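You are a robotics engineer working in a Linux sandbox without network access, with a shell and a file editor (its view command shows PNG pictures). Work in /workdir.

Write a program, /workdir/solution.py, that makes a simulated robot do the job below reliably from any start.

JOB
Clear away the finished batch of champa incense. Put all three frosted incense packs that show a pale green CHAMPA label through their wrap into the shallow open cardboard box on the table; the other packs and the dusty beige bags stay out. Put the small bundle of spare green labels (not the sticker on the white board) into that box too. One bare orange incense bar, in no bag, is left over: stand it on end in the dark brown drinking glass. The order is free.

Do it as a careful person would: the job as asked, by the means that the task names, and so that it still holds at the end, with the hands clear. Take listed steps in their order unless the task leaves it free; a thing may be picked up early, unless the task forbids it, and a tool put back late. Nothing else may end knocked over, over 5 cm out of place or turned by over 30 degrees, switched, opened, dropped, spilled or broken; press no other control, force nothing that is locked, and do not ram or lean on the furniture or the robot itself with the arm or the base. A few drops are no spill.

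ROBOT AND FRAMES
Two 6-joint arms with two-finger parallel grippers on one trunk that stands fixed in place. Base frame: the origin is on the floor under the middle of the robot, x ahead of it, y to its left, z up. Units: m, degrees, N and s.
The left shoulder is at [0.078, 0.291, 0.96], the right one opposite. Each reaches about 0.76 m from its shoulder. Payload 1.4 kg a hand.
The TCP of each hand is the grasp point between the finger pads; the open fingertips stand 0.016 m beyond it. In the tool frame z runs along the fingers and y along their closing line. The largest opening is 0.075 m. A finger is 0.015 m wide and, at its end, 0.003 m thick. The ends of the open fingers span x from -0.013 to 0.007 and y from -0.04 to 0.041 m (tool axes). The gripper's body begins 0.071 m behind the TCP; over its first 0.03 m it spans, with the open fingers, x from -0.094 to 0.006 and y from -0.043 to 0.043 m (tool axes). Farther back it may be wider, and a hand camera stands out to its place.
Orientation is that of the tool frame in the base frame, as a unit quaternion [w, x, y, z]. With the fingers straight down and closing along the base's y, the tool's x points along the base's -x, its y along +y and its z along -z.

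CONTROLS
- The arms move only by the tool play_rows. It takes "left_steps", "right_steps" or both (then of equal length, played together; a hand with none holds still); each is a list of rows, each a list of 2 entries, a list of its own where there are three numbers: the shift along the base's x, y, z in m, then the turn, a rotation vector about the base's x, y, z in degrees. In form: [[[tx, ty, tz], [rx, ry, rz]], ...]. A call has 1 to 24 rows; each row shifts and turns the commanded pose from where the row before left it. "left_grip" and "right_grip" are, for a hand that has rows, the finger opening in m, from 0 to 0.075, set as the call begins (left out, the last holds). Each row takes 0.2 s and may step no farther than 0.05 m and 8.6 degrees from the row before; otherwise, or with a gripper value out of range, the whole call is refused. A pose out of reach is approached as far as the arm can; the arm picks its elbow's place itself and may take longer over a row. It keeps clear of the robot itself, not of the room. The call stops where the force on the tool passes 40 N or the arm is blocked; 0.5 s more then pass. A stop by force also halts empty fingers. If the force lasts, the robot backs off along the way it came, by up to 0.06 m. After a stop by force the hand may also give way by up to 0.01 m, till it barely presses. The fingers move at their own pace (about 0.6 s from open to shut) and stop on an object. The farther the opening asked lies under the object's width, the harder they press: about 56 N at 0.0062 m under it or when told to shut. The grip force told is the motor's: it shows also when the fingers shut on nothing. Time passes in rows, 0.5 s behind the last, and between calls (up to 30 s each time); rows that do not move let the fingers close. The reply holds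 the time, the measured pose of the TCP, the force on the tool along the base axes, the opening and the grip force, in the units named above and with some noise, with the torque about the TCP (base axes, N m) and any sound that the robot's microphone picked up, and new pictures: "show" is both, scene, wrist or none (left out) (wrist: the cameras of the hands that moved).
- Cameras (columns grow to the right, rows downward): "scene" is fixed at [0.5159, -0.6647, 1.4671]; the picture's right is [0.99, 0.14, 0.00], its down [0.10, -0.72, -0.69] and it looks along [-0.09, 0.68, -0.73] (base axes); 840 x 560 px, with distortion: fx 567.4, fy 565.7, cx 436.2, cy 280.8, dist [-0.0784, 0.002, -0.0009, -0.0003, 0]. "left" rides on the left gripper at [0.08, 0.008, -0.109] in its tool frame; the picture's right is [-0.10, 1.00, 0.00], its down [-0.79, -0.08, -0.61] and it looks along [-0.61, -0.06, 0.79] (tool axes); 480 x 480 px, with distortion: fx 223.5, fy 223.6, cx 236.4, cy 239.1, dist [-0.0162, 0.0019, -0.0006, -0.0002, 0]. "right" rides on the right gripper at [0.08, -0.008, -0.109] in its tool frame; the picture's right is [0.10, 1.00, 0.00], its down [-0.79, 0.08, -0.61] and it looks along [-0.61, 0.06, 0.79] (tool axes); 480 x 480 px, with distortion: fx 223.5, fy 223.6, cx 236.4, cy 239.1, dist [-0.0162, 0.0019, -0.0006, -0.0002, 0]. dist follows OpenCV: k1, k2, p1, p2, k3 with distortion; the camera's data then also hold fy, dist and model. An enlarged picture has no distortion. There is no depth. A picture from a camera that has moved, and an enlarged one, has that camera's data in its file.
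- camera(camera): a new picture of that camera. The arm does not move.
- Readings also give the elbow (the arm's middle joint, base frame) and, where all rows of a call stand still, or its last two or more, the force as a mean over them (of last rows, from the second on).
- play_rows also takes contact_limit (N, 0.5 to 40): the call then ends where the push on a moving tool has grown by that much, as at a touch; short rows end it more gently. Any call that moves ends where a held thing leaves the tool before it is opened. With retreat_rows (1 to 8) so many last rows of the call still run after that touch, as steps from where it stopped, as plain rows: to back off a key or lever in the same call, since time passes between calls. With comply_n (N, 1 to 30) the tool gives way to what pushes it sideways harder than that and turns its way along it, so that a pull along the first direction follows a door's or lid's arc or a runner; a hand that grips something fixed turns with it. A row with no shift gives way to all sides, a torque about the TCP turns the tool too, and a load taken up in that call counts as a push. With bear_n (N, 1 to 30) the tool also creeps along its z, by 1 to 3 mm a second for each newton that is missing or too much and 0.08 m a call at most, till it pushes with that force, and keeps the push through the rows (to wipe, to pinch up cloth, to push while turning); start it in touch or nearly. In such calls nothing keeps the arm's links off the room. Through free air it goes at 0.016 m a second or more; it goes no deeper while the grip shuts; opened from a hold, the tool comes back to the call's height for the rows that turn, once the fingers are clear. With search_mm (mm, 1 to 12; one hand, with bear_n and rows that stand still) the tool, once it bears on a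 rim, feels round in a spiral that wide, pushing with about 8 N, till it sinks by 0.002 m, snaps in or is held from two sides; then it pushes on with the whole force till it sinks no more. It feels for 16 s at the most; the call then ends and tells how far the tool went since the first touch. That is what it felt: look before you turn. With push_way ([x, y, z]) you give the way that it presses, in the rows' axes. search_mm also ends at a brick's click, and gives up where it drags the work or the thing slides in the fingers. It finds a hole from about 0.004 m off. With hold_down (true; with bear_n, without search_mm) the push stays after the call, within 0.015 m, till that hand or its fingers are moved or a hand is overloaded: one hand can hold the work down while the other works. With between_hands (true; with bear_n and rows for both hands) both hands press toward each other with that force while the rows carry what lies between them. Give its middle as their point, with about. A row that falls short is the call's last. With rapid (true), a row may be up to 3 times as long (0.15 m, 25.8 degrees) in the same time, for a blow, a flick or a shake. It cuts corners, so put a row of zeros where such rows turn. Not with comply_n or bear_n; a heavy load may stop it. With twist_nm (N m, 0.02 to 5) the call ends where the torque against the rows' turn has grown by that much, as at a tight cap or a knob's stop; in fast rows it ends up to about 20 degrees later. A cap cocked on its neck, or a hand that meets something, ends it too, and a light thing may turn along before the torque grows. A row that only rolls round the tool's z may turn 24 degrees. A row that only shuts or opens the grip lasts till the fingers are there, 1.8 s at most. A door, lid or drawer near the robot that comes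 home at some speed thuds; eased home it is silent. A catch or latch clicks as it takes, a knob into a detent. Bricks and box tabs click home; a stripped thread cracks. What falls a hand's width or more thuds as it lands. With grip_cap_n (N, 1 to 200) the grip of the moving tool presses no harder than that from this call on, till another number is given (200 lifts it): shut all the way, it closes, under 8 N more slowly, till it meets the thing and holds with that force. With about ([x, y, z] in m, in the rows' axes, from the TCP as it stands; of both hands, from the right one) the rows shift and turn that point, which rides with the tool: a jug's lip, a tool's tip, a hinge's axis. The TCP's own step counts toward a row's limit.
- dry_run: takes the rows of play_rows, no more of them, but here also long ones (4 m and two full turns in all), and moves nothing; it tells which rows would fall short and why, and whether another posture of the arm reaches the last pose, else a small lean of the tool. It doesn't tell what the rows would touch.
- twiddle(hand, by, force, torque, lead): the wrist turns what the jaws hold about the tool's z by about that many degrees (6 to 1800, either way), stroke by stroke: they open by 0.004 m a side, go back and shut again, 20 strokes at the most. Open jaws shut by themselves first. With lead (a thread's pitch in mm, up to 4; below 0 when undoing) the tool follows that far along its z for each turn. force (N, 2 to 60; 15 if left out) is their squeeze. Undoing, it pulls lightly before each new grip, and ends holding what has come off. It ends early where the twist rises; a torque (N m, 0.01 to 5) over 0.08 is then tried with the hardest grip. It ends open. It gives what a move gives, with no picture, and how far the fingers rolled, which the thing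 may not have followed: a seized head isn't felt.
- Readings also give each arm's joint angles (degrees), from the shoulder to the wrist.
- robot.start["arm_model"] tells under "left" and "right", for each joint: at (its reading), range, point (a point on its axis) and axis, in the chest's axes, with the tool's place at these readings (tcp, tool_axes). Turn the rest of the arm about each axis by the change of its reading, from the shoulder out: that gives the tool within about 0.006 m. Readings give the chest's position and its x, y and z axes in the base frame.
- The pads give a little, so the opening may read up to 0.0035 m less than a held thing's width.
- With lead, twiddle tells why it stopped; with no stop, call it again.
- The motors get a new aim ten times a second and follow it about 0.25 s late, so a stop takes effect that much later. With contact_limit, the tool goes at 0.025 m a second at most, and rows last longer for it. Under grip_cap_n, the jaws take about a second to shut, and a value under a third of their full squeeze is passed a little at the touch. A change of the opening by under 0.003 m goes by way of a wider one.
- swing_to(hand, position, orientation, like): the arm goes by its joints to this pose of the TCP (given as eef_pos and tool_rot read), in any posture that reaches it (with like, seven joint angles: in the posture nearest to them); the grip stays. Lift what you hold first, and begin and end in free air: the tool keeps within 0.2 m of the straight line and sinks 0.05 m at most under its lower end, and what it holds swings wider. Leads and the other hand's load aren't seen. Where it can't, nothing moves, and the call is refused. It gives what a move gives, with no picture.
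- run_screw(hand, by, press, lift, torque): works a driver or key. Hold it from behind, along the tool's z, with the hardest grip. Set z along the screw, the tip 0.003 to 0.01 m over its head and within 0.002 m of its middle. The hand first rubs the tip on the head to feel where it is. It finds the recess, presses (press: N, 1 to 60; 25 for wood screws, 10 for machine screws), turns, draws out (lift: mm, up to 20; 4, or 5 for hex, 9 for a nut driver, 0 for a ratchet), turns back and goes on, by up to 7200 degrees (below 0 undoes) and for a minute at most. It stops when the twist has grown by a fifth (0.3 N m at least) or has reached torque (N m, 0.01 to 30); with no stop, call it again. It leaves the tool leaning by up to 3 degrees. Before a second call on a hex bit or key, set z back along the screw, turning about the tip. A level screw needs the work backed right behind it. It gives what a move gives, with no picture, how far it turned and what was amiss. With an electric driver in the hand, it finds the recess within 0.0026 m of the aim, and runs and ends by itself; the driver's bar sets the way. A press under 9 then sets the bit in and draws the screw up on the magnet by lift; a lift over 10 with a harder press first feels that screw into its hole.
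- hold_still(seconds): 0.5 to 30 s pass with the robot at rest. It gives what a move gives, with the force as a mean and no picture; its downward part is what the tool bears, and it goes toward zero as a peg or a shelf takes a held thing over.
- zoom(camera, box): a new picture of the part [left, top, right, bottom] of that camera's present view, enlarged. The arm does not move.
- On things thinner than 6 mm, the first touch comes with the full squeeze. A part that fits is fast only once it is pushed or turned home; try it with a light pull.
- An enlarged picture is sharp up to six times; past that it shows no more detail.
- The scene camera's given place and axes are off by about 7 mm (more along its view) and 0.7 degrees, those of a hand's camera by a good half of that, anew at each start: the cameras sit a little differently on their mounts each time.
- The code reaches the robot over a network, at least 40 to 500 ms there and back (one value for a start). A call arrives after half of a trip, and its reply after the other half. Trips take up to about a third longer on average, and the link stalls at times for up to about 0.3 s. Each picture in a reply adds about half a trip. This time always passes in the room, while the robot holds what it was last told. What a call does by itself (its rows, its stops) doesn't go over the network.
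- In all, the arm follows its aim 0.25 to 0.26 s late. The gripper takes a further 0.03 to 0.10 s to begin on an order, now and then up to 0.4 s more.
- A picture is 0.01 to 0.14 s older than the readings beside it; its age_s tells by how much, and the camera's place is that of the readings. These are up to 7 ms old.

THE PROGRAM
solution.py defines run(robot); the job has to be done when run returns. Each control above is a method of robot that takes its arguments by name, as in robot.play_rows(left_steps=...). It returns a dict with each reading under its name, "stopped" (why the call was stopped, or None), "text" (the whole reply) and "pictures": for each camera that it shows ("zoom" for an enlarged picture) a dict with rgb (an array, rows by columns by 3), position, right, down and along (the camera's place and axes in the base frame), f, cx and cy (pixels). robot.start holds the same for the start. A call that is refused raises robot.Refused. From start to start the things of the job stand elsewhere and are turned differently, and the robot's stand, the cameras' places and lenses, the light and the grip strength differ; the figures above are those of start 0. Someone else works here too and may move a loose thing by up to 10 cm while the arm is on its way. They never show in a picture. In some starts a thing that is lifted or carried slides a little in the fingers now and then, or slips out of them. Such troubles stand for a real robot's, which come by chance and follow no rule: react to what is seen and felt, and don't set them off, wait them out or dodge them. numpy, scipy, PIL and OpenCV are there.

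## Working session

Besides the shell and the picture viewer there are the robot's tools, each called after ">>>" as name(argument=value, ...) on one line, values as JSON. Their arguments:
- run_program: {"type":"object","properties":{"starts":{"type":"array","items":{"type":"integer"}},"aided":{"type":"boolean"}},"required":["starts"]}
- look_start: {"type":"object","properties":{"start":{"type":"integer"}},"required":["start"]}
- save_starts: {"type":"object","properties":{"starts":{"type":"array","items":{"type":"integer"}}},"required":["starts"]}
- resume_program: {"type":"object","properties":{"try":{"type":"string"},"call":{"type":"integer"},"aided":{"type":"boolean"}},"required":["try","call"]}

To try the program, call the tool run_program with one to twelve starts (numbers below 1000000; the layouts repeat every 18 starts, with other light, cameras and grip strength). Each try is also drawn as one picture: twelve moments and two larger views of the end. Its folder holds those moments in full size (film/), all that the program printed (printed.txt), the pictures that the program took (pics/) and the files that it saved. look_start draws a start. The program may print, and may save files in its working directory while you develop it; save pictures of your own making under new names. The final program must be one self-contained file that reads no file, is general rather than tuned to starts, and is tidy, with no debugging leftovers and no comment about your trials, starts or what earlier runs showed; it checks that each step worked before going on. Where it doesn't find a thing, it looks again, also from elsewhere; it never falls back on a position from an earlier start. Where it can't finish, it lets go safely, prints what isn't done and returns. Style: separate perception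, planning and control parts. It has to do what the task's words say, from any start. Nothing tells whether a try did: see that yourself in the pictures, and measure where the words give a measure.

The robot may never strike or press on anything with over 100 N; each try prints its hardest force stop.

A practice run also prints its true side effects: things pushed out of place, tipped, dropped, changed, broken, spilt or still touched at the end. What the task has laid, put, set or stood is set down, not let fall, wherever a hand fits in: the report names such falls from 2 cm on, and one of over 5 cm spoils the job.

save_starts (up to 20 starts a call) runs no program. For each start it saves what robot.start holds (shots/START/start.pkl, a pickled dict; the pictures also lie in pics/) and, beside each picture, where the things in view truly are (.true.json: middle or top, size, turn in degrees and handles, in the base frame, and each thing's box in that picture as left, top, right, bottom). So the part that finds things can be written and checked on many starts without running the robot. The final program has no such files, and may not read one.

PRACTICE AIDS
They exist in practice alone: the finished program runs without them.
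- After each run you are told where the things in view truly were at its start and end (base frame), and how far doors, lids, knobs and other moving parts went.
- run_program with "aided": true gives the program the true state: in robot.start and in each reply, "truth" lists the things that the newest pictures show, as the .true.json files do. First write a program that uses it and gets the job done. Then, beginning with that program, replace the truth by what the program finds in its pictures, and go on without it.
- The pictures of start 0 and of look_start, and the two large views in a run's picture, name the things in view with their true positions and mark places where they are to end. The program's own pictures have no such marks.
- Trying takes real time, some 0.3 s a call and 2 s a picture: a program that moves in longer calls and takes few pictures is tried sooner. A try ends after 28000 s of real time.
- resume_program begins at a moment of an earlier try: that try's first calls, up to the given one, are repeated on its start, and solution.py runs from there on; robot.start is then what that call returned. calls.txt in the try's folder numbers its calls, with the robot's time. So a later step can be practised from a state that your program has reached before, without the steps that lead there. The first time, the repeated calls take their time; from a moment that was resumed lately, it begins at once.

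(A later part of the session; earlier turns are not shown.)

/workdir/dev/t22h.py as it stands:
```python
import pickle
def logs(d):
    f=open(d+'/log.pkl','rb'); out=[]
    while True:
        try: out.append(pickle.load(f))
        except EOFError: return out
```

>>> run_program(starts=[54,55,56,57,58,59,60,61,62,63,64,65], aided=true)

```text
start 54: the program ran to its end; ended at 354 s after 132 calls; force stops 0; side effects: none; picture: runs/010_start54/film.png
truly, at the start (base frame, m): incense bar middle [0.47, 0.02, 0.755], turned -90.0 degrees; tumbler top [0.627, -0.043, 0.754], turned -157.0 degrees; incense pack middle [0.362, 0.083, 0.757], turned 84.0 degrees; order box top [0.414, -0.216, 0.754], turned -19.0 degrees; incense pack middle [0.486, 0.151, 0.758], turned -97.0 degrees; bundle of champa labels middle [0.686, 0.141, 0.755], turned 19.0 degrees; incense pack middle [0.472, 0.192, 0.757], turned -97.0 degrees; tape strip middle [0.3, 0.035, 0.75], turned -90.0 degrees; open order box middle [0.414, -0.216, 0.785], turned -19.0 degrees; incense pack middle [0.465, 0.263, 0.757], turned -107.0 degrees; incense pack middle [0.469, 0.302, 0.763], turned -106.0 degrees; incense pack middle [0.465, 0.342, 0.761], turned -106.0 degrees; label slip middle [0.529, 0.065, 0.751]; sealed bundle of cellophane bags middle [0.454, 0.421, 0.752]; new cellophane bag middle [0.449, 0.427, 0.755]; dark brown glass tumbler middle [0.627, -0.043, 0.813], turned -157.0 degrees
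truly, at the end (base frame, m): incense bar middle [0.636, -0.047, 0.839], turned 90.0 degrees; tumbler top [0.627, -0.043, 0.754], turned -157.0 degrees; incense pack middle [0.443, -0.228, 0.761], turned 160.0 degrees; order box top [0.414, -0.216, 0.754], turned -19.0 degrees; incense pack middle [0.411, 0.037, 0.758], turned -145.0 degrees; bundle of champa labels middle [0.686, 0.141, 0.755], turned 19.0 degrees; incense pack middle [0.389, -0.192, 0.761], turned 160.0 degrees; packing tape roll middle [0.437, -0.471, 0.774], turned -90.0 degrees; new cellophane bag middle [0.449, 0.427, 0.755]; sealed bundle of cellophane bags middle [0.454, 0.421, 0.752]; crumpled empty bag middle [0.448, 0.552, 0.762]; incense pack middle [0.465, 0.342, 0.761], turned -106.0 degrees; open order box middle [0.414, -0.216, 0.785], turned -19.0 degrees; incense pack middle [0.469, 0.302, 0.763], turned -106.0 degrees; crumpled empty bag middle [0.509, 0.482, 0.757]; incense pack middle [0.465, 0.263, 0.757], turned -107.0 degrees
The pack needs another try: it has slipped from the fingers.
The pack needs another try: stopped in row 1 (left hand): the held thing left the tool.
The pack needs another try: the fingers have not got down beside it.
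Not done: pack.
Not done: bundle.

start 55: the program ran to its end; ended at 162 s after 56 calls; force stops 0; side effects: none; picture: runs/010_start55/film.png
truly, at the start (base frame, m): incense bar middle [0.382, 0.004, 0.755], turned 78.0 degrees; tumbler top [0.61, -0.081, 0.754], turned 108.0 degrees; incense pack middle [0.428, 0.115, 0.757], turned -96.0 degrees; order box top [0.38, -0.164, 0.754], turned 97.0 degrees; incense pack middle [0.436, 0.152, 0.758], turned -97.0 degrees; bundle of champa labels middle [0.624, 0.135, 0.755], turned 121.0 degrees; incense pack middle [0.422, 0.192, 0.757], turned -97.0 degrees; tape strip middle [0.25, 0.035, 0.75], turned -90.0 degrees; open order box middle [0.38, -0.164, 0.785], turned 97.0 degrees; incense pack middle [0.415, 0.263, 0.757], turned -107.0 degrees; label slip middle [0.479, 0.065, 0.751]; incense pack middle [0.419, 0.302, 0.763], turned -106.0 degrees; incense pack middle [0.415, 0.342, 0.761], turned -106.0 degrees; dark brown glass tumbler middle [0.61, -0.081, 0.813], turned 108.0 degrees; sealed bundle of cellophane bags middle [0.404, 0.421, 0.752]; new cellophane bag middle [0.399, 0.427, 0.755]
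truly, at the end (base frame, m): incense bar middle [0.608, -0.079, 0.839], turned -82.0 degrees; tumbler top [0.61, -0.081, 0.754], turned 108.0 degrees; incense pack middle [0.428, 0.115, 0.757], turned -96.0 degrees; order box top [0.38, -0.164, 0.754], turned 97.0 degrees; incense pack middle [0.302, 0.167, 0.758], turned -97.0 degrees; bundle of champa labels middle [0.624, 0.135, 0.755], turned 121.0 degrees; incense pack middle [0.421, 0.192, 0.757], turned -97.0 degrees; packing tape roll middle [0.387, -0.471, 0.774], turned -90.0 degrees; new cellophane bag middle [0.399, 0.427, 0.755]; sealed bundle of cellophane bags middle [0.404, 0.421, 0.752]; crumpled empty bag middle [0.398, 0.553, 0.762]; incense pack middle [0.415, 0.342, 0.761], turned -106.0 degrees; incense pack middle [0.419, 0.302, 0.763], turned -106.0 degrees; crumpled empty bag middle [0.459, 0.482, 0.757]; incense pack middle [0.415, 0.263, 0.757], turned -107.0 degrees; new cellophane bag middle [0.438, -0.675, 0.75]
The pack needs another try: the fingers have not got down beside it.
The pack needs another try: the fingers have not got down beside it.
The pack needs another try: the fingers have not got down beside it.
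Not done: pack.
Not done: bundle.

start 56: the program ran to its end; ended at 197 s after 71 calls; force stops 0; side effects: none; picture: runs/010_start56/film.png
truly, at the start (base frame, m): incense bar middle [0.376, 0.066, 0.755], turned 102.0 degrees; tumbler top [0.562, -0.054, 0.754], turned 102.0 degrees; incense pack middle [0.333, 0.128, 0.757], turned 91.0 degrees; order box top [0.357, -0.158, 0.754], turned 166.0 degrees; incense pack middle [0.436, 0.201, 0.758], turned -97.0 degrees; bundle of champa labels middle [0.598, 0.204, 0.755], turned 106.0 degrees; incense pack middle [0.422, 0.242, 0.757], turned -97.0 degrees; open order box middle [0.357, -0.158, 0.785], turned 166.0 degrees; tape strip middle [0.25, 0.085, 0.75], turned -90.0 degrees; tape strip middle [0.25, 0.029, 0.75], turned -84.0 degrees; label slip middle [0.479, 0.115, 0.751]; incense pack middle [0.415, 0.313, 0.757], turned -107.0 degrees; incense pack middle [0.419, 0.352, 0.763], turned -106.0 degrees; dark brown glass tumbler middle [0.562, -0.054, 0.813], turned 102.0 degrees; incense pack middle [0.415, 0.392, 0.761], turned -106.0 degrees; packing tape roll middle [0.387, -0.421, 0.774], turned -90.0 degrees
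truly, at the end (base frame, m): incense bar middle [0.566, -0.057, 0.839], turned 26.0 degrees; tumbler top [0.562, -0.054, 0.754], turned 102.0 degrees; incense pack middle [0.328, -0.154, 0.761], turned 155.0 degrees; order box top [0.357, -0.158, 0.754], turned 166.0 degrees; incense pack middle [0.436, 0.201, 0.758], turned -97.0 degrees; bundle of champa labels middle [0.598, 0.204, 0.755], turned 106.0 degrees; incense pack middle [0.422, 0.242, 0.757], turned -97.0 degrees; packing tape roll middle [0.387, -0.421, 0.774], turned -90.0 degrees; new cellophane bag middle [0.399, 0.477, 0.755]; sealed bundle of cellophane bags middle [0.404, 0.471, 0.752]; incense pack middle [0.415, 0.392, 0.761], turned -106.0 degrees; incense pack middle [0.419, 0.352, 0.763], turned -106.0 degrees; crumpled empty bag middle [0.398, 0.602, 0.762]; incense pack middle [0.415, 0.313, 0.757], turned -107.0 degrees; crumpled empty bag middle [0.459, 0.532, 0.757]; new cellophane bag middle [0.438, -0.625, 0.75]
The pack needs another try: the fingers have not got down beside it.
The pack needs another try: something is in the way where it should go.
The pack needs another try: the fingers have not got down behind it.
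Not done: pack.
Not done: bundle.

start 57: the program ran to its end; ended at 138 s after 40 calls; force stops 0; side effects: none; picture: runs/010_start57/film.png
truly, at the start (base frame, m): incense bar middle [0.503, 0.063, 0.755], turned -85.0 degrees; tumbler top [0.686, -0.047, 0.754], turned 85.0 degrees; incense pack middle [0.478, 0.165, 0.757], turned -96.0 degrees; order box top [0.402, -0.206, 0.754], turned 89.0 degrees; incense pack middle [0.486, 0.202, 0.758], turned -97.0 degrees; bundle of champa labels middle [0.655, 0.187, 0.755], turned -19.0 degrees; incense pack middle [0.472, 0.242, 0.757], turned -97.0 degrees; open order box middle [0.402, -0.206, 0.785], turned 89.0 degrees; label slip middle [0.529, 0.115, 0.751]; incense pack middle [0.465, 0.313, 0.757], turned -107.0 degrees; incense pack middle [0.469, 0.352, 0.763], turned -106.0 degrees; incense pack middle [0.465, 0.392, 0.761], turned -106.0 degrees; packing tape roll middle [0.437, -0.421, 0.774], turned -90.0 degrees
truly, at the end (base frame, m): incense bar middle [0.366, 0.128, 0.755], turned 27.0 degrees; tumbler top [0.686, -0.047, 0.754], turned 85.0 degrees; incense pack middle [0.478, 0.165, 0.757], turned -96.0 degrees; order box top [0.402, -0.206, 0.754], turned 89.0 degrees; incense pack middle [0.486, 0.202, 0.758], turned -97.0 degrees; bundle of champa labels middle [0.655, 0.187, 0.755], turned -19.0 degrees; incense pack middle [0.472, 0.242, 0.757], turned -97.0 degrees; packing tape roll middle [0.437, -0.421, 0.774], turned -90.0 degrees; new cellophane bag middle [0.449, 0.477, 0.755]; sealed bundle of cellophane bags middle [0.454, 0.471, 0.752]; incense pack middle [0.465, 0.392, 0.761], turned -106.0 degrees; incense pack middle [0.469, 0.352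, 0.763], turned -106.0 degrees; crumpled empty bag middle [0.448, 0.603, 0.762]; incense pack middle [0.465, 0.313, 0.757], turned -107.0 degrees; open order box middle [0.402, -0.206, 0.785], turned 89.0 degrees; crumpled empty bag middle [0.509, 0.532, 0.757]
The bar needs another try: the fingers have not got down beside it.
The bar needs another try: the fingers have not got down beside it.
The bar needs another try: the fingers have not got down beside it.
Not done: bar.
Not done: pack.
Not done: bundle.

start 58: the program ran to its end; ended at 92 s after 30 calls; force stops 0; side effects: none; picture: runs/010_start58/film.png
truly, at the start (base frame, m): incense bar middle [0.34, 0.086, 0.755], turned 92.0 degrees; incense pack middle [0.378, 0.165, 0.757], turned -96.0 degrees; order box top [0.356, -0.154, 0.754], turned 175.0 degrees; incense pack middle [0.386, 0.201, 0.758], turned -97.0 degrees; bundle of champa labels middle [0.592, 0.182, 0.755], turned 80.0 degrees; incense pack middle [0.372, 0.242, 0.757], turned -97.0 degrees; open order box middle [0.356, -0.154, 0.785], turned 175.0 degrees; tape strip middle [0.2, 0.085, 0.75], turned -90.0 degrees; incense pack middle [0.365, 0.313, 0.757], turned -107.0 degrees; label slip middle [0.429, 0.115, 0.75]; tape strip middle [0.2, 0.029, 0.75], turned -84.0 degrees; incense pack middle [0.369, 0.352, 0.763], turned -106.0 degrees; dark brown glass tumbler middle [0.546, -0.064, 0.813], turned 3.0 degrees; incense pack middle [0.365, 0.392, 0.761], turned -106.0 degrees; packing tape roll middle [0.337, -0.421, 0.774], turned -90.0 degrees; small steel bowl middle [0.56, 0.288, 0.77], turned -90.0 degrees
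truly, at the end (base frame, m): incense bar middle [0.34, 0.086, 0.755], turned 92.0 degrees; tumbler top [0.546, -0.064, 0.754], turned 3.0 degrees; incense pack middle [0.378, 0.165, 0.757], turned -96.0 degrees; order box top [0.356, -0.154, 0.754], turned 175.0 degrees; incense pack middle [0.386, 0.201, 0.758], turned -97.0 degrees; bundle of champa labels middle [0.592, 0.182, 0.755], turned 80.0 degrees; incense pack middle [0.372, 0.242, 0.757], turned -97.0 degrees; packing tape roll middle [0.337, -0.421, 0.774], turned -90.0 degrees; new cellophane bag middle [0.349, 0.477, 0.755]; sealed bundle of cellophane bags middle [0.354, 0.471, 0.752]; incense pack middle [0.365, 0.392, 0.761], turned -106.0 degrees; incense pack middle [0.369, 0.352, 0.763], turned -106.0 degrees; incense pack middle [0.365, 0.313, 0.757], turned -107.0 degrees; crumpled empty bag middle [0.348, 0.602, 0.762]; crumpled empty bag middle [0.409, 0.532, 0.757]; new cellophane bag middle [0.388, -0.625, 0.75]
The bar needs another try: the fingers have not got down beside it.
The bar needs another try: the fingers have not got down beside it.
The bar needs another try: the fingers have not got down beside it.
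Not done: bar.
Not done: pack.
Not done: bundle.

start 59: the program ran to its end; ended at 131 s after 41 calls; force stops 0; side effects: none; picture: runs/010_start59/film.png
truly, at the start (base frame, m): incense bar middle [0.47, 0.02, 0.755], turned -90.0 degrees; tumbler top [0.656, -0.073, 0.754], turned -81.0 degrees; incense pack middle [0.478, 0.115, 0.757], turned -96.0 degrees; order box top [0.47, -0.169, 0.754], turned 9.0 degrees; incense pack middle [0.486, 0.151, 0.758], turned -97.0 degrees; bundle of champa labels middle [0.691, 0.136, 0.755], turned -24.0 degrees; incense pack middle [0.472, 0.192, 0.757], turned -97.0 degrees; tape strip middle [0.3, 0.035, 0.75], turned -90.0 degrees; tape strip middle [0.3, -0.021, 0.75], turned -84.0 degrees; open order box middle [0.47, -0.169, 0.785], turned 9.0 degrees; incense pack middle [0.465, 0.263, 0.757], turned -107.0 degrees; incense pack middle [0.469, 0.302, 0.763], turned -106.0 degrees; label slip middle [0.529, 0.065, 0.751]; incense pack middle [0.465, 0.342, 0.761], turned -106.0 degrees; sealed bundle of cellophane bags middle [0.454, 0.421, 0.752]; new cellophane bag middle [0.449, 0.427, 0.755]
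truly, at the end (base frame, m): incense bar middle [0.387, 0.077, 0.755], turned -114.0 degrees; incense pack middle [0.478, 0.115, 0.757], turned -96.0 degrees; order box top [0.47, -0.169, 0.754], turned 9.0 degrees; incense pack middle [0.486, 0.151, 0.758], turned -97.0 degrees; bundle of champa labels middle [0.691, 0.136, 0.755], turned -24.0 degrees; incense pack middle [0.472, 0.192, 0.757], turned -97.0 degrees; packing tape roll middle [0.437, -0.471, 0.774], turned -90.0 degrees; new cellophane bag middle [0.449, 0.427, 0.755]; sealed bundle of cellophane bags middle [0.454, 0.421, 0.752]; crumpled empty bag middle [0.448, 0.552, 0.762]; incense pack middle [0.465, 0.342, 0.761], turned -106.0 degrees; incense pack middle [0.469, 0.302, 0.763], turned -106.0 degrees; crumpled empty bag middle [0.509, 0.482, 0.757]; incense pack middle [0.465, 0.263, 0.757], turned -107.0 degrees; open order box middle [0.47, -0.169, 0.785], turned 9.0 degrees; new cellophane bag middle [0.488, -0.675, 0.75]
The bar needs another try: the fingers have not got down beside it.
The bar needs another try: the fingers have not got down beside it.
The bar needs another try: the fingers have not got down beside it.
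Not done: bar.
Not done: pack.
Not done: bundle.

start 60: the program ran to its end; ended at 199 s after 70 calls; force stops 0; side effects: none; picture: runs/010_start60/film.png
truly, at the start (base frame, m): incense bar middle [0.444, 0.031, 0.755], turned -88.0 degrees; tumbler top [0.629, -0.105, 0.754], turned -87.0 degrees; incense pack middle [0.428, 0.115, 0.757], turned -96.0 degrees; order box top [0.378, -0.183, 0.754], turned 94.0 degrees; incense pack middle [0.436, 0.151, 0.758], turned -97.0 degrees; bundle of champa labels middle [0.663, 0.123, 0.755], turned 109.0 degrees; incense pack middle [0.422, 0.192, 0.757], turned -97.0 degrees; open order box middle [0.378, -0.183, 0.785], turned 94.0 degrees; tape strip middle [0.25, 0.035, 0.75], turned -90.0 degrees; tape strip middle [0.25, -0.021, 0.75], turned -84.0 degrees; incense pack middle [0.415, 0.263, 0.757], turned -107.0 degrees; incense pack middle [0.419, 0.302, 0.763], turned -106.0 degrees; label slip middle [0.479, 0.065, 0.751]; incense pack middle [0.415, 0.342, 0.761], turned -106.0 degrees; dark brown glass tumbler middle [0.629, -0.105, 0.813], turned -87.0 degrees; sealed bundle of cellophane bags middle [0.404, 0.421, 0.752]
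truly, at the end (base frame, m): incense bar middle [0.631, -0.106, 0.839], turned -147.0 degrees; tumbler top [0.629, -0.105, 0.754], turned -87.0 degrees; incense pack middle [0.428, 0.115, 0.757], turned -96.0 degrees; order box top [0.378, -0.183, 0.754], turned 94.0 degrees; incense pack middle [0.312, 0.166, 0.758], turned -97.0 degrees; bundle of champa labels middle [0.663, 0.123, 0.755], turned 109.0 degrees; incense pack middle [0.422, 0.192, 0.757], turned -97.0 degrees; packing tape roll middle [0.387, -0.471, 0.774], turned -90.0 degrees; new cellophane bag middle [0.399, 0.427, 0.755]; sealed bundle of cellophane bags middle [0.404, 0.421, 0.752]; crumpled empty bag middle [0.398, 0.552, 0.762]; incense pack middle [0.415, 0.342, 0.761], turned -106.0 degrees; incense pack middle [0.419, 0.302, 0.763], turned -106.0 degrees; crumpled empty bag middle [0.459, 0.482, 0.757]; incense pack middle [0.415, 0.263, 0.757], turned -107.0 degrees; open order box middle [0.378, -0.183, 0.785], turned 94.0 degrees
The bar needs another try: the fingers have not got down beside it.
The pack needs another try: the fingers have not got down beside it.
The pack needs another try: the fingers have not got down beside it.
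Not done: pack.
Not done: bundle.

start 61: the program ran to its end; ended at 137 s after 45 calls; force stops 0; side effects: none; picture: runs/010_start61/film.png
truly, at the start (base frame, m): incense bar middle [0.304, 0.036, 0.755], turned 2.0 degrees; tumbler top [0.631, -0.11, 0.754], turned 118.0 degrees; incense pack middle [0.428, 0.115, 0.757], turned -96.0 degrees; order box top [0.392, -0.246, 0.754], turned 19.0 degrees; incense pack middle [0.436, 0.151, 0.758], turned -97.0 degrees; bundle of champa labels middle [0.613, 0.139, 0.755], turned 158.0 degrees; incense pack middle [0.422, 0.192, 0.757], turned -97.0 degrees; tape strip middle [0.25, 0.035, 0.75], turned -90.0 degrees; open order box middle [0.392, -0.246, 0.785], turned 19.0 degrees; tape strip middle [0.25, -0.021, 0.75], turned -84.0 degrees; label slip middle [0.479, 0.065, 0.751]; incense pack middle [0.415, 0.263, 0.757], turned -107.0 degrees; incense pack middle [0.419, 0.302, 0.763], turned -106.0 degrees; incense pack middle [0.415, 0.342, 0.761], turned -106.0 degrees; dark brown glass tumbler middle [0.631, -0.11, 0.813], turned 118.0 degrees; packing tape roll middle [0.387, -0.471, 0.774], turned -90.0 degrees
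truly, at the end (base frame, m): incense bar middle [0.337, 0.004, 0.755], turned -48.0 degrees; tumbler top [0.631, -0.11, 0.754], turned 118.0 degrees; incense pack middle [0.428, 0.115, 0.757], turned -96.0 degrees; order box top [0.392, -0.246, 0.754], turned 19.0 degrees; incense pack middle [0.436, 0.151, 0.758], turned -97.0 degrees; bundle of champa labels middle [0.613, 0.139, 0.755], turned 158.0 degrees; incense pack middle [0.422, 0.192, 0.757], turned -97.0 degrees; packing tape roll middle [0.387, -0.471, 0.774], turned -90.0 degrees; new cellophane bag middle [0.399, 0.427, 0.755]; sealed bundle of cellophane bags middle [0.404, 0.421, 0.752]; crumpled empty bag middle [0.398, 0.552, 0.762]; incense pack middle [0.415, 0.342, 0.761], turned -106.0 degrees; incense pack middle [0.419, 0.302, 0.763], turned -106.0 degrees; crumpled empty bag middle [0.459, 0.482, 0.757]; open order box middle [0.392, -0.246, 0.785], turned 19.0 degrees; incense pack middle [0.415, 0.263, 0.757], turned -107.0 degrees
The bar needs another try: the fingers have not got down beside it.
The bar needs another try: the fingers have not got down beside it.
The bar needs another try: the fingers have not got down beside it.
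Not done: bar.
Not done: pack.
Not done: bundle.

start 62: the program ran to its end; ended at 90 s after 30 calls; force stops 0; side effects: none; picture: runs/010_start62/film.png
truly, at the start (base frame, m): incense bar middle [0.417, 0.062, 0.755], turned 122.0 degrees; tumbler top [0.638, 0.019, 0.754], turned -179.0 degrees; incense pack middle [0.478, 0.165, 0.757], turned -96.0 degrees; order box top [0.421, -0.167, 0.754], turned -109.0 degrees; incense pack middle [0.486, 0.202, 0.758], turned -97.0 degrees; bundle of champa labels middle [0.691, 0.198, 0.755], turned -100.0 degrees; incense pack middle [0.472, 0.242, 0.757], turned -97.0 degrees; tape strip middle [0.3, 0.085, 0.75], turned -90.0 degrees; tape strip middle [0.3, 0.029, 0.75], turned -84.0 degrees; open order box middle [0.421, -0.167, 0.785], turned -109.0 degrees; label slip middle [0.529, 0.115, 0.751]; incense pack middle [0.465, 0.313, 0.757], turned -107.0 degrees; incense pack middle [0.469, 0.352, 0.763], turned -106.0 degrees; incense pack middle [0.465, 0.392, 0.761], turned -106.0 degrees; dark brown glass tumbler middle [0.638, 0.019, 0.813], turned -179.0 degrees; packing tape roll middle [0.437, -0.421, 0.774], turned -90.0 degrees
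truly, at the end (base frame, m): incense bar middle [0.417, 0.062, 0.755], turned 122.0 degrees; tumbler top [0.638, 0.019, 0.754], turned -179.0 degrees; incense pack middle [0.478, 0.165, 0.757], turned -96.0 degrees; order box top [0.421, -0.167, 0.754], turned -109.0 degrees; incense pack middle [0.486, 0.202, 0.758], turned -97.0 degrees; bundle of champa labels middle [0.691, 0.198, 0.755], turned -100.0 degrees; incense pack middle [0.472, 0.242, 0.757], turned -97.0 degrees; packing tape roll middle [0.437, -0.421, 0.774], turned -90.0 degrees; new cellophane bag middle [0.449, 0.477, 0.755]; sealed bundle of cellophane bags middle [0.454, 0.471, 0.752]; incense pack middle [0.465, 0.392, 0.761], turned -106.0 degrees; incense pack middle [0.469, 0.352, 0.763], turned -106.0 degrees; crumpled empty bag middle [0.448, 0.603, 0.762]; incense pack middle [0.465, 0.313, 0.757], turned -107.0 degrees; crumpled empty bag middle [0.509, 0.532, 0.757]; open order box middle [0.421, -0.167, 0.785], turned -109.0 degrees
The bar needs another try: the fingers have not got down beside it.
The bar needs another try: the fingers have not closed on it.
The bar needs another try: the fingers have not got down beside it.
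Not done: bar.
Not done: pack.
Not done: bundle.

start 63: the program ran to its end; ended at 434 s after 158 calls; force stops 0; side effects: none; picture: runs/010_start63/film.png
truly, at the start (base frame, m): incense bar middle [0.42, 0.02, 0.755], turned -90.0 degrees; tumbler top [0.607, -0.058, 0.754], turned -11.0 degrees; incense pack middle [0.335, 0.074, 0.757], turned -85.0 degrees; order box top [0.457, -0.269, 0.754], turned -89.0 degrees; incense pack middle [0.436, 0.151, 0.758], turned -97.0 degrees; bundle of champa labels middle [0.589, 0.148, 0.755], turned 16.0 degrees; incense pack middle [0.422, 0.192, 0.757], turned -97.0 degrees; tape strip middle [0.25, 0.035, 0.75], turned -90.0 degrees; tape strip middle [0.25, -0.021, 0.75], turned -84.0 degrees; open order box middle [0.457, -0.269, 0.785], turned -89.0 degrees; label slip middle [0.479, 0.065, 0.751]; incense pack middle [0.415, 0.263, 0.757], turned -107.0 degrees; incense pack middle [0.419, 0.302, 0.763], turned -106.0 degrees; dark brown glass tumbler middle [0.607, -0.058, 0.813], turned -11.0 degrees; incense pack middle [0.415, 0.342, 0.761], turned -106.0 degrees; packing tape roll middle [0.387, -0.471, 0.774], turned -90.0 degrees
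truly, at the end (base frame, m): incense bar middle [0.61, -0.057, 0.839], turned 90.0 degrees; tumbler top [0.607, -0.058, 0.754], turned -11.0 degrees; incense pack middle [0.457, -0.298, 0.761], turned -90.0 degrees; order box top [0.457, -0.269, 0.754], turned -89.0 degrees; incense pack middle [0.457, -0.234, 0.762], turned 91.0 degrees; bundle of champa labels middle [0.455, -0.313, 0.773], turned -90.0 degrees; incense pack middle [0.442, -0.265, 0.776], turned -89.0 degrees; packing tape roll middle [0.387, -0.471, 0.774], turned -90.0 degrees; new cellophane bag middle [0.399, 0.427, 0.755]; sealed bundle of cellophane bags middle [0.404, 0.421, 0.752]; incense pack middle [0.415, 0.342, 0.761], turned -106.0 degrees; incense pack middle [0.419, 0.302, 0.763], turned -106.0 degrees; incense pack middle [0.415, 0.263, 0.757], turned -107.0 degrees; open order box middle [0.457, -0.269, 0.785], turned -89.0 degrees; new cellophane bag middle [0.438, -0.675, 0.75]; mobile phone middle [0.525, -0.565, 0.754], turned -82.0 degrees
The pack needs another try: the fingers have not got down beside it.

start 64: the program ran to its end; ended at 148 s after 56 calls; force stops 0; side effects: none; picture: runs/010_start64/film.png
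truly, at the start (base frame, m): incense bar middle [0.298, 0.075, 0.755], turned -63.0 degrees; tumbler top [0.561, -0.059, 0.754], turned -168.0 degrees; incense pack middle [0.378, 0.165, 0.757], turned -96.0 degrees; order box top [0.33, -0.123, 0.754], turned -79.0 degrees; incense pack middle [0.386, 0.201, 0.758], turned -97.0 degrees; bundle of champa labels middle [0.602, 0.2, 0.755], turned 70.0 degrees; incense pack middle [0.372, 0.242, 0.757], turned -97.0 degrees; open order box middle [0.33, -0.123, 0.785], turned -79.0 degrees; tape strip middle [0.2, 0.085, 0.75], turned -90.0 degrees; tape strip middle [0.2, 0.029, 0.75], turned -84.0 degrees; label slip middle [0.429, 0.115, 0.751]; incense pack middle [0.365, 0.313, 0.757], turned -107.0 degrees; incense pack middle [0.369, 0.352, 0.763], turned -106.0 degrees; incense pack middle [0.365, 0.392, 0.761], turned -106.0 degrees; dark brown glass tumbler middle [0.561, -0.059, 0.813], turned -168.0 degrees; small steel bowl middle [0.56, 0.288, 0.77], turned -90.0 degrees
truly, at the end (base frame, m): incense bar middle [0.247, 0.253, 0.755], turned 180.0 degrees; tumbler top [0.561, -0.059, 0.754], turned -168.0 degrees; incense pack middle [0.378, 0.165, 0.757], turned -96.0 degrees; order box top [0.33, -0.123, 0.754], turned -79.0 degrees; incense pack middle [0.386, 0.201, 0.758], turned -97.0 degrees; bundle of champa labels middle [0.602, 0.2, 0.755], turned 70.0 degrees; incense pack middle [0.372, 0.242, 0.757], turned -97.0 degrees; packing tape roll middle [0.337, -0.421, 0.774], turned -90.0 degrees; new cellophane bag middle [0.349, 0.477, 0.755]; sealed bundle of cellophane bags middle [0.354, 0.471, 0.752]; incense pack middle [0.365, 0.392, 0.761], turned -106.0 degrees; incense pack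 middle [0.369, 0.352, 0.763], turned -106.0 degrees; incense pack middle [0.365, 0.313, 0.757], turned -107.0 degrees; crumpled empty bag middle [0.409, 0.532, 0.757]; new cellophane bag middle [0.388, -0.625, 0.75]; mobile phone middle [0.475, -0.515, 0.754], turned -82.0 degrees
The bar needs another try: something is in the way where it should go.
The bar needs another try: the fingers have not got down beside it.
The bar needs another try: something is in the way where it should go.
Not done: bar.
Not done: pack.
Not done: bundle.

start 65: the program ran to its end; ended at 93 s after 27 calls; force stops 0; side effects: none; picture: runs/010_start65/film.png
truly, at the start (base frame, m): incense bar middle [0.381, 0.067, 0.755], turned -127.0 degrees; tumbler top [0.618, -0.021, 0.754], turned -12.0 degrees; incense pack middle [0.428, 0.165, 0.757], turned -96.0 degrees; order box top [0.356, -0.165, 0.754], turned -100.0 degrees; incense pack middle [0.436, 0.201, 0.758], turned -97.0 degrees; bundle of champa labels middle [0.657, 0.192, 0.755], turned 178.0 degrees; incense pack middle [0.422, 0.242, 0.757], turned -97.0 degrees; open order box middle [0.356, -0.165, 0.785], turned -100.0 degrees; tape strip middle [0.25, 0.085, 0.75], turned -90.0 degrees; tape strip middle [0.25, 0.029, 0.75], turned -84.0 degrees; incense pack middle [0.415, 0.313, 0.757], turned -107.0 degrees; incense pack middle [0.419, 0.352, 0.763], turned -106.0 degrees; label slip middle [0.479, 0.115, 0.751]; incense pack middle [0.415, 0.392, 0.761], turned -106.0 degrees; sealed bundle of cellophane bags middle [0.404, 0.471, 0.752]; new cellophane bag middle [0.399, 0.477, 0.755]
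truly, at the end (base frame, m): incense bar middle [0.381, 0.067, 0.755], turned -127.0 degrees; tumbler top [0.618, -0.021, 0.754], turned -12.0 degrees; incense pack middle [0.428, 0.165, 0.757], turned -96.0 degrees; order box top [0.356, -0.165, 0.754], turned -100.0 degrees; incense pack middle [0.436, 0.201, 0.758], turned -97.0 degrees; bundle of champa labels middle [0.657, 0.192, 0.755], turned 178.0 degrees; incense pack middle [0.422, 0.242, 0.757], turned -97.0 degrees; packing tape roll middle [0.387, -0.421, 0.774], turned -90.0 degrees; new cellophane bag middle [0.399, 0.477, 0.755]; sealed bundle of cellophane bags middle [0.404, 0.471, 0.752]; incense pack middle [0.415, 0.392, 0.761], turned -106.0 degrees; incense pack middle [0.419, 0.352, 0.763], turned -106.0 degrees; incense pack middle [0.415, 0.313, 0.757], turned -107.0 degrees; crumpled empty bag middle [0.398, 0.602, 0.762]; crumpled empty bag middle [0.459, 0.532, 0.757]; new cellophane bag middle [0.438, -0.625, 0.75]
The bar needs another try: the fingers have not got down beside it.
The bar needs another try: the fingers have not got down beside it.
The bar needs another try: the fingers have not got down beside it.
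Not done: bar.
Not done: pack.
Not done: bundle.
```

```bash
cd /workdir/runs; cat 010_start58/trace.txt | cut -c1-200; grep -h -B4 '^touch_down' 010_start62/trace.txt | cut -c1-200
```

```text
   #1 left rows 6 wall 19/19 t 1.8 p [428. 160. 942.] F [-5.  2. -2.] w 0.0749  
   #2 left rows 11 wall 27/45 t 4.6 p [ 240.  441. 1000.] F [3. 2. 2.] w 0.0749  
calibrate edge 0.209 [[-0.1, -0.9, 0.9, -1.9, -1.2, -3.2], [-0.3, 1.1, -2.3, 1.8, -0.6, -0.4]]
find_holders box [ 363. -152.] 85 s0.71 glass [549. -65.] 0 s0.71
survey box [ 363. -152.] 85 s0.71 | glass [549. -65.] 0 s0.71 | bowl [ 338. -417.] 0 s0.87 | bowl [566. 283.] 0 s0.71 | pack [386. 167.] -6 s0.91 | pack [392. 204.] -6 s0.77 | pack [381. 245.] -6 s0.7
next_action ==== put bar [346.  87.] 1 s0.85 right pitch -15 at [276.  86. 767.] open 46 to [537. -65. 909.] cost 2.7
   #7 right rows 13 wall 34/112 t 26.9 p [ 408. -166.  950.] F [-3. -2. -1.] w 0.0458  
   #8 right rows 12 wall 27/139 t 29.9 p [274.  80. 838.] F [-1. -3.  1.] w 0.0458  
locate n 53 shift [ 5. -4.  0.] own [-0.5, 0.2, -0.2, 0.4, 0.9, 0.5]
find_holders box [ 363. -152.] 85 s0.70 glass [549. -65.] 0 s0.72
   #9 right rows 3 wall 8/148 t 31.4 p [274.  85. 825.] F [2. 2. 2.] w 0.0458  SHORT
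confirm bar [346.  87.] 0 s0.85 | wrist: bar [346.  87.] 0 s0.78 like 0.46 0.98
   #10 right rows 2 wall 2/149 t 32.4 p [274.  85. 825.] F [0. 0. 1.] w 0.0458  SHORT
   #11 right rows 7 wall 5/155 t 33.1 p [274.  85. 825.] F [0. 1. 1.] w 0.0458  SHORT
touch_down height 57.9 off [ 5. -2. 58.]
note !!!! bar: the fingers have not got down beside it
   #12 right rows 3 wall 7/162 t 34.3 p [273.  82. 865.] F [ 1.  0. -2.] w 0.0458  
   #13 right rows 13 wall 26/189 t 37.8 p [ 371. -261.  957.] F [-2.  0. -2.] w 0.0458  
   #14 right rows 12 wall 25/214 t 40.8 p [ 235. -441.  985.] F [ 0.  0. -1.] w 0.0458  
find_holders box [ 363. -152.] 85 s0.72 glass [549. -65.] 0 s0.73
survey box [ 363. -152.] 85 s0.72 | glass [549. -65.] 0 s0.73 | bowl [ 338. -417.] 0 s0.87 | bowl [566. 283.] 0 s0.71 | pack [386. 167.] -6 s0.91 | pack [392. 204.] -6 s0.77 | pack [381. 245.] -6 s0.7
next_action ==== put bar [346.  87.] 1 s0.85 right pitch -9 at [277.  86. 767.] open 46 to [540. -71. 908.] cost 3.0
   #15 right rows 13 wall 36/263 t 52.5 p [ 403. -172.  946.] F [-5. -3. -1.] w 0.0458  
   #16 right rows 12 wall 26/289 t 55.5 p [273.  80. 834.] F [-0. -3.  0.] w 0.0458  
locate n 45 shift [ 7. -4. -2.] own [-0.7, 0.3, 0.1, -0.3, 0.9, -0.1]
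find_holders box [ 363. -152.] 85 s0.69 glass [549. -65.] 0 s0.71
   #17 right rows 3 wall 6/297 t 57.1 p [271.  86. 806.] F [ 0.  3. -0.] w 0.0458  SHORT
confirm bar [342.  88.] 1 s0.85 | wrist: bar [339.  88.] 1 s0.72 like 0.53 0.98
   #18 right rows 2 wall 2/299 t 58.0 p [271.  86. 806.] F [0. 2. 2.] w 0.0458  SHORT
   #19 right rows 5 wall 4/303 t 58.8 p [271.  86. 806.] F [0. 1. 2.] w 0.0458  SHORT
touch_down height 37.7 off [ 6. -2. 38.]
note !!!! bar: the fingers have not got down beside it
   #20 right rows 3 wall 8/311 t 60.0 p [269.  80. 869.] F [ 0. -2. -2.] w 0.0458  
   #21 right rows 13 wall 29/341 t 63.8 p [ 363. -257.  943.] F [5. 3. 2.] w 0.0458  
   #22 right rows 12 wall 25/366 t 66.7 p [ 239. -442.  989.] F [ 2. -1.  1.] w 0.0458  
find_holders box [ 363. -152.] 85 s0.71 glass [549. -65.] 0 s0.72
survey box [ 363. -152.] 85 s0.71 | glass [549. -65.] 0 s0.72 | bowl [ 338. -417.] 0 s0.87 | bowl [566. 283.] 0 s0.71 | pack [386. 167.] -6 s0.91 | pack [392. 204.] -6 s0.77 | pack [381. 245.] -6 s0.7
next_action ==== put bar [346.  87.] 1 s0.85 right pitch -9 at [277.  86. 767.] open 46 to [538. -68. 908.] cost 3.0
   #23 right rows 13 wall 33/408 t 78.0 p [ 406. -170.  947.] F [-6. -4. -2.] w 0.0458  
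   #24 right rows 12 wall 24/431 t 80.9 p [271.  78. 835.] F [-1. -5.  1.] w 0.0458  
locate n 52 shift [ 8. -4. -0.] own [-0.9, 0.4, -0.4, 0.5, 1.0, -0.5]
find_holders box [ 363. -152.] 85 s0.69 glass [549. -65.] 0 s0.72
   #25 right rows 3 wall 6/438 t 82.4 p [270.  83. 817.] F [-0. -1.  2.] w 0.0458  SHORT
confirm bar [344.  88.] 2 s0.85 | wrist: bar [343.  88.] 2 s0.74 like 0.51 0.98
   #26 right rows 2 wall 1/439 t 83.4 p [269.  83. 817.] F [-0. -1.  1.] w 0.0458  SHORT
   #27 right rows 6 wall 4/443 t 84.2 p [269.  83. 817.] F [-0. -2.  2.] w 0.0458  SHORT
touch_down height 50.5 off [ 4. -3. 50.]
note !!!! bar: the fingers have not got down beside it
   #28 right rows 3 wall 8/451 t 85.3 p [269.  80. 865.] F [-0.  0. -1.] w 0.0458  
   #29 right rows 13 wall 30/481 t 88.8 p [ 355. -240.  956.] F [5. 1. 2.] w 0.0458  
   #30 right rows 12 wall 25/507 t 91.8 p [ 236. -439.  982.] F [ 0.  1. -2.] w 0.0458  
find_holders box [ 363. -152.] 85 s0.71 glass [549. -65.] 0 s0.72
survey box [ 363. -152.] 85 s0.71 | glass [549. -65.] 0 s0.72 | bowl [ 338. -417.] 0 s0.87 | bowl [566. 283.] 0 s0.71 | pack [386. 167.] -6 s0.91 | pack [392. 204.] -6 s0.77 | pack [381. 245.] -6 s0.7
confirm bar [420.  64.] 32 s0.79 | wrist: bar [418.  63.] 32 s0.70 like 0.49 0.98
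   #10 left rows 2 wall 5/139 t 32.9 p [479. 100. 800.] F [ 6. -2. -0.] w 0.046  
   #11 left rows 5 wall 5/144 t 34.1 p [478. 102. 796.] F [-2.  1. -0.] w 0.046 stopped in row 2 (left hand): the force on the tool changed by as much as was asked; the c 
   #12 left rows 5 wall 5/149 t 35.3 p [478. 102. 796.] F [ 1. -1. -0.] w 0.046 stopped in row 1 (left hand): the force on the tool changed by as much as was asked; the c 
touch_down height 25.8 off [ 1. -0. 26.]
--
confirm bar [420.  64.] 32 s0.79 | wrist: bar [418.  63.] 32 s0.70 like 0.49 0.98
   #17 left rows 2 wall 4/238 t 55.3 p [480. 101. 802.] F [-0.  0.  2.] w 0.046  
   #18 left rows 5 wall 14/252 t 57.3 p [471. 103. 779.] F [ 1. -0. -2.] w 0.046 stopped in row 3 (left hand): the force on the tool changed by as much as was asked; the c 
   #19 left rows 3 wall 6/258 t 58.4 p [471. 104. 778.] F [ 2. -1. -1.] w 0.046 stopped in row 1 (left hand): the force on the tool changed by as much as was asked; the c 
touch_down height 8.1 off [-5.  3.  8.]
--
confirm bar [421.  66.] 31 s0.79 | wrist: bar [442.  76.] 32 s0.70 like 0.45 0.99
   #26 left rows 2 wall 4/349 t 81.6 p [474.  98. 808.] F [-2.  1.  1.] w 0.0463  
   #27 left rows 5 wall 9/358 t 83.0 p [469. 100. 796.] F [-0.  1. -2.] w 0.0463 stopped in row 2 (left hand): the force on the tool changed by as much as was asked; the c 
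   #28 left rows 5 wall 4/362 t 84.1 p [469. 100. 795.] F [1. 0. 1.] w 0.0463 stopped in row 1 (left hand): the force on the tool changed by as much as was asked; the c 
touch_down height 23.7 off [-4. -0. 24.]
```

```bash
cd /workdir/dev; cat > t29.py <<'EOF'
import sys,glob,numpy as np
from t22h import logs
d='/workdir/runs/'+sys.argv[1]
L=logs(d)
for n in map(int,sys.argv[2:]):
    name,k,rep=L[n]
    print(n,name,{a:(np.round(np.array(b).reshape(len(b),6)*[1000,1000,1000,1,1,1],1).tolist() if 'steps' in a else b) for a,b in k.items()})
    h='left' if 'left_steps' in k else 'right'
    print('  ',{a:b for a,b in rep.items() if a not in('truth','pictures','text') and (h in a or not ('left' in a or 'right' in a))})
EOF
python t29.py 010_start58 8 9 10; python t29.py 010_start62 9 10 11 12 18 19; grep -l SHORT ../runs/010*/trace.txt
```

```text
8 play_rows {'show': 'both', 'right_steps': [[-4.7, 32.3, -8.0, -2.0, -0.1, 7.6], [-7.5, 31.3, -8.7, -2.1, -0.1, 7.6], [-10.0, 29.7, -9.6, -2.2, -0.1, 7.6], [-12.2, 28.1, -10.3, -2.3, -0.2, 7.5], [-14.0, 26.1, -11.1, -2.5, -0.2, 7.5], [-15.6, 24.1, -11.9, -2.6, -0.2, 7.4], [-16.9, 22.0, -12.6, -2.7, -0.2, 7.4], [-18.0, 19.8, -13.4, -2.8, -0.2, 7.4], [-18.7, 17.5, -14.1, -2.9, -0.2, 7.3], [-19.3, 15.2, -14.8, -3.0, -0.2, 7.3], [0.0, 0.0, 0.0, 0.0, 0.0, 0.0], [0.0, 0.0, 0.0, 0.0, 0.0, 0.0]], 'right_grip': 0.046}
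   {'stopped': None, 'clock': 29.9, 'right_eef_pos': [0.274, 0.0802, 0.8376], 'right_tool_rot': [-0.009, 0.991, 0.002, 0.134], 'right_force': [-1.3, -3.0, 1.1], 'right_mean force': [-0.75, -3.34, 1.25], 'right_wrist_torque': [0.02, 0.06, -0.04], 'right_grip_width': 0.0458, 'right_grasp_force': 0.2, 'right_joint angles': [71.3, 34.0, 0.0, 97.8, 42.1, 104.3, -109.6], 'right_elbow': [0.1135, -0.141, 1.1791], "right joints allow a turn about the tool's z of": [10.0, 0.0], 'chest position': [0.0002, -0.0, 0.9599], 'chest axes': [[1.0, 0.0, 0.0], [0.0, 1.0, 0.0], [0.0, 0.0, 1.0]]}
9 play_rows {'show': 'both', 'right_steps': [[-5.4, 4.1, -39.5, 0.7, 0.7, 1.0], [0.0, 0.0, 0.0, 0.0, 0.0, 0.0], [0.0, 0.0, 0.0, 0.0, 0.0, 0.0]]}
   {'stopped': None, 'clock': 31.4, 'right_eef_pos': [0.274, 0.0851, 0.8248], 'right_tool_rot': [-0.013, 0.991, 0.004, 0.136], 'right_force': [1.5, 1.9, 1.5], 'right_wrist_torque': [-0.04, 0.01, -0.04], 'right_grip_width': 0.0458, 'right_grasp_force': 0.0, 'right_joint angles': [71.6, 35.9, 0.0, 98.0, 39.6, 104.3, -109.7], 'right_elbow': [0.1154, -0.1329, 1.1773], 'right hand out of reach, approached as far as the arm can': "row 1 (row 1: the arm would meet the robot's body; short by 0.023 m and 1.0 degrees)", "right joints allow a turn about the tool's z of": [0.0, 0.0], 'chest position': [0.0002, -0.0, 0.9599], 'chest axes': [[1.0, 0.0, 0.0], [0.0, 1.0, 0.0], [0.0, 0.0, 1.0]]}
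10 play_rows {'show': 'none', 'right_steps': [[-5.5, 2.2, -11.8, -0.3, 0.6, 0.2], [0.0, 0.0, 0.0, 0.0, 0.0, 0.0]]}
   {'stopped': None, 'clock': 32.4, 'right_eef_pos': [0.2738, 0.085, 0.8248], 'right_tool_rot': [-0.013, 0.991, 0.004, 0.136], 'right_force': [0.2, 0.1, 1.0], 'right_wrist_torque': [0.03, 0.04, -0.02], 'right_grip_width': 0.0458, 'right_grasp_force': 0.0, 'right_joint angles': [71.6, 36.0, 0.0, 98.0, 39.6, 104.3, -109.7], 'right_elbow': [0.1154, -0.1329, 1.1773], 'right hand out of reach, approached as far as the arm can': "row 1 (row 1: the arm would meet the robot's body; short by 0.013 m and 1.0 degrees)", "right joints allow a turn about the tool's z of": [0.0, 0.0], 'chest position': [0.0002, -0.0, 0.9599], 'chest axes': [[1.0, 0.0, 0.0], [0.0, 1.0, 0.0], [0.0, 0.0, 1.0]]}
9 play_rows {'show': 'both', 'left_steps': [[3.6, -2.2, -36.8, -0.2, -0.3, -0.0], [0.0, 0.0, 0.0, 0.0, 0.0, 0.0], [0.0, 0.0, 0.0, 0.0, 0.0, 0.0]]}
   {'stopped': None, 'clock': 31.3, 'left_eef_pos': [0.4805, 0.1013, 0.8059], 'left_tool_rot': [-0.004, -0.284, 0.959, 0.007], 'left_force': [1.4, -0.1, 1.4], 'left_mean force': [2.27, -0.58, 1.45], 'left_wrist_torque': [-0.01, 0.01, 0.01], 'left_grip_width': 0.046, 'left_grasp_force': 0.2, 'left_joint angles': [21.0, 58.8, 0.0, 56.5, 65.5, 90.4, 54.1], 'left_elbow': [0.2856, 0.2134, 1.0966], "left joints allow a turn about the tool's z of": [180.0, -60.0], 'chest position': [-0.0, -0.0, 0.9599], 'chest axes': [[1.0, 0.0, 0.0], [0.0, 1.0, 0.0], [0.0, 0.0, 1.0]]}
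10 play_rows {'show': 'none', 'left_steps': [[-1.3, -0.7, -6.4, 0.1, 0.0, 1.0], [0.0, 0.0, 0.0, 0.0, 0.0, 0.0]]}
   {'stopped': None, 'clock': 32.9, 'left_eef_pos': [0.4792, 0.1002, 0.8004], 'left_tool_rot': [-0.003, -0.291, 0.957, 0.006], 'left_force': [6.2, -1.8, -0.5], 'left_wrist_torque': [-0.08, 0.01, -0.04], 'left_grip_width': 0.046, 'left_grasp_force': 0.1, 'left_joint angles': [21.1, 58.7, 0.0, 58.1, 64.0, 90.4, 54.9], 'left_elbow': [0.2894, 0.2115, 1.0996], "left joints allow a turn about the tool's z of": [180.0, -60.0], 'chest position': [-0.0, -0.0, 0.9599], 'chest axes': [[1.0, 0.0, 0.0], [0.0, 1.0, 0.0], [0.0, 0.0, 1.0]]}
11 play_rows {'contact_limit': 7.0, 'left_steps': [[-3.0, 2.1, -7.5, 0.7, 0.6, 0.2], [0.0, -0.0, -9.4, -0.0, -0.0, -0.0], [-0.0, 0.0, -9.4, 0.0, 0.0, 0.0], [-0.0, 0.0, -9.4, 0.0, 0.0, 0.0], [-0.0, 0.0, -9.4, 0.0, 0.0, 0.0]]}
   {'stopped': "stopped in row 2 (left hand): the force on the tool changed by as much as was asked; the commanded pose now lies on the row's line, as far along as the tool got", 'clock': 34.1, 'left_eef_pos': [0.4776, 0.1015, 0.7964], 'left_tool_rot': [-0.006, -0.293, 0.956, 0.007], 'left_force': [-1.5, 0.8, -0.3], 'left_wrist_torque': [0.02, -0.01, 0.02], 'left_grip_width': 0.046, 'left_grasp_force': 0.1, 'left_joint angles': [21.0, 58.8, 0.0, 58.9, 63.4, 90.3, 55.2], 'left_elbow': [0.2877, 0.2138, 1.0968], "left joints allow a turn about the tool's z of": [180.0, -60.0], 'chest position': [-0.0, -0.0, 0.9599], 'chest axes': [[1.0, 0.0, 0.0], [0.0, 1.0, 0.0], [0.0, 0.0, 1.0]], 'stopped in row 2 (left hand)': "the force on the tool changed by as much as was asked; the commanded pose now lies on the row's line, as far along as the tool got"}
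12 play_rows {'contact_limit': 7.0, 'left_steps': [[-3.7, 2.5, -8.7, 1.3, 0.7, 0.2], [-0.5, 0.4, -9.6, 0.2, 0.1, 0.0], [0.0, -0.0, -9.8, 0.0, 0.0, 0.0], [-0.0, 0.0, -9.8, -0.0, -0.0, -0.0], [-0.0, 0.0, -9.8, 0.0, 0.0, 0.0]]}
   {'stopped': "stopped in row 1 (left hand): the force on the tool changed by as much as was asked; the commanded pose now lies on the row's line, as far along as the tool got", 'clock': 35.3, 'left_eef_pos': [0.4777, 0.1022, 0.7959], 'left_tool_rot': [-0.004, -0.294, 0.956, 0.009], 'left_force': [1.2, -0.6, -0.1], 'left_wrist_torque': [-0.02, 0.0, 0.01], 'left_grip_width': 0.046, 'left_grasp_force': 0.0, 'left_joint angles': [21.0, 58.7, 0.0, 59.1, 63.2, 90.4, 55.2], 'left_elbow': [0.2877, 0.2138, 1.0968], "left joints allow a turn about the tool's z of": [180.0, -60.0], 'chest position': [-0.0, -0.0, 0.9599], 'chest axes': [[1.0, 0.0, 0.0], [0.0, 1.0, 0.0], [0.0, 0.0, 1.0]], 'stopped in row 1 (left hand)': "the force on the tool changed by as much as was asked; the commanded pose now lies on the row's line, as far along as the tool got"}
18 play_rows {'contact_limit': 7.0, 'left_steps': [[-4.0, 0.4, -7.9, 0.6, 0.5, 0.4], [0.0, -0.0, -9.7, 0.0, 0.0, 0.0], [-0.0, 0.0, -9.7, -0.0, -0.0, -0.0], [-0.0, 0.0, -9.7, 0.0, 0.0, 0.0], [-0.1, 0.0, -9.7, 0.0, 0.0, 0.0]]}
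   {'stopped': "stopped in row 3 (left hand): the force on the tool changed by as much as was asked; the commanded pose now lies on the row's line, as far along as the tool got", 'clock': 57.3, 'left_eef_pos': [0.4714, 0.1031, 0.7793], 'left_tool_rot': [-0.015, -0.293, 0.956, 0.021], 'left_force': [1.0, -0.4, -1.5], 'left_wrist_torque': [0.0, 0.05, 0.02], 'left_grip_width': 0.046, 'left_grasp_force': 0.0, 'left_joint angles': [21.3, 60.4, 0.0, 59.9, 62.5, 90.9, 55.5], 'left_elbow': [0.2929, 0.2101, 1.0907], "left joints allow a turn about the tool's z of": [180.0, -60.0], 'chest position': [-0.0, -0.0, 0.9599], 'chest axes': [[1.0, 0.0, 0.0], [0.0, 1.0, 0.0], [0.0, 0.0, 1.0]], 'stopped in row 3 (left hand)': "the force on the tool changed by as much as was asked; the commanded pose now lies on the row's line, as far along as the tool got"}
19 play_rows {'contact_limit': 7.0, 'left_steps': [[0.8, -1.1, -10.3, 0.1, -0.7, 0.4], [-0.0, 0.0, -10.4, 0.0, 0.0, 0.0], [-0.1, 0.0, -10.4, 0.0, 0.0, 0.0]]}
   {'stopped': "stopped in row 1 (left hand): the force on the tool changed by as much as was asked; the commanded pose now lies on the row's line, as far along as the tool got", 'clock': 58.4, 'left_eef_pos': [0.4713, 0.1039, 0.7781], 'left_tool_rot': [-0.014, -0.295, 0.955, 0.021], 'left_force': [2.0, -1.1, -0.6], 'left_wrist_torque': [0.0, 0.04, -0.03], 'left_grip_width': 0.046, 'left_grasp_force': 0.0, 'left_joint angles': [21.3, 60.4, 0.0, 60.2, 62.2, 91.0, 55.6], 'left_elbow': [0.2921, 0.2111, 1.0931], "left joints allow a turn about the tool's z of": [180.0, -60.0], 'chest position': [-0.0, -0.0, 0.9599], 'chest axes': [[1.0, 0.0, 0.0], [0.0, 1.0, 0.0], [0.0, 0.0, 1.0]], 'stopped in row 1 (left hand)': "the force on the tool changed by as much as was asked; the commanded pose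 now lies on the row's line, as far along as the tool got"}
../runs/010_start58/trace.txt
```

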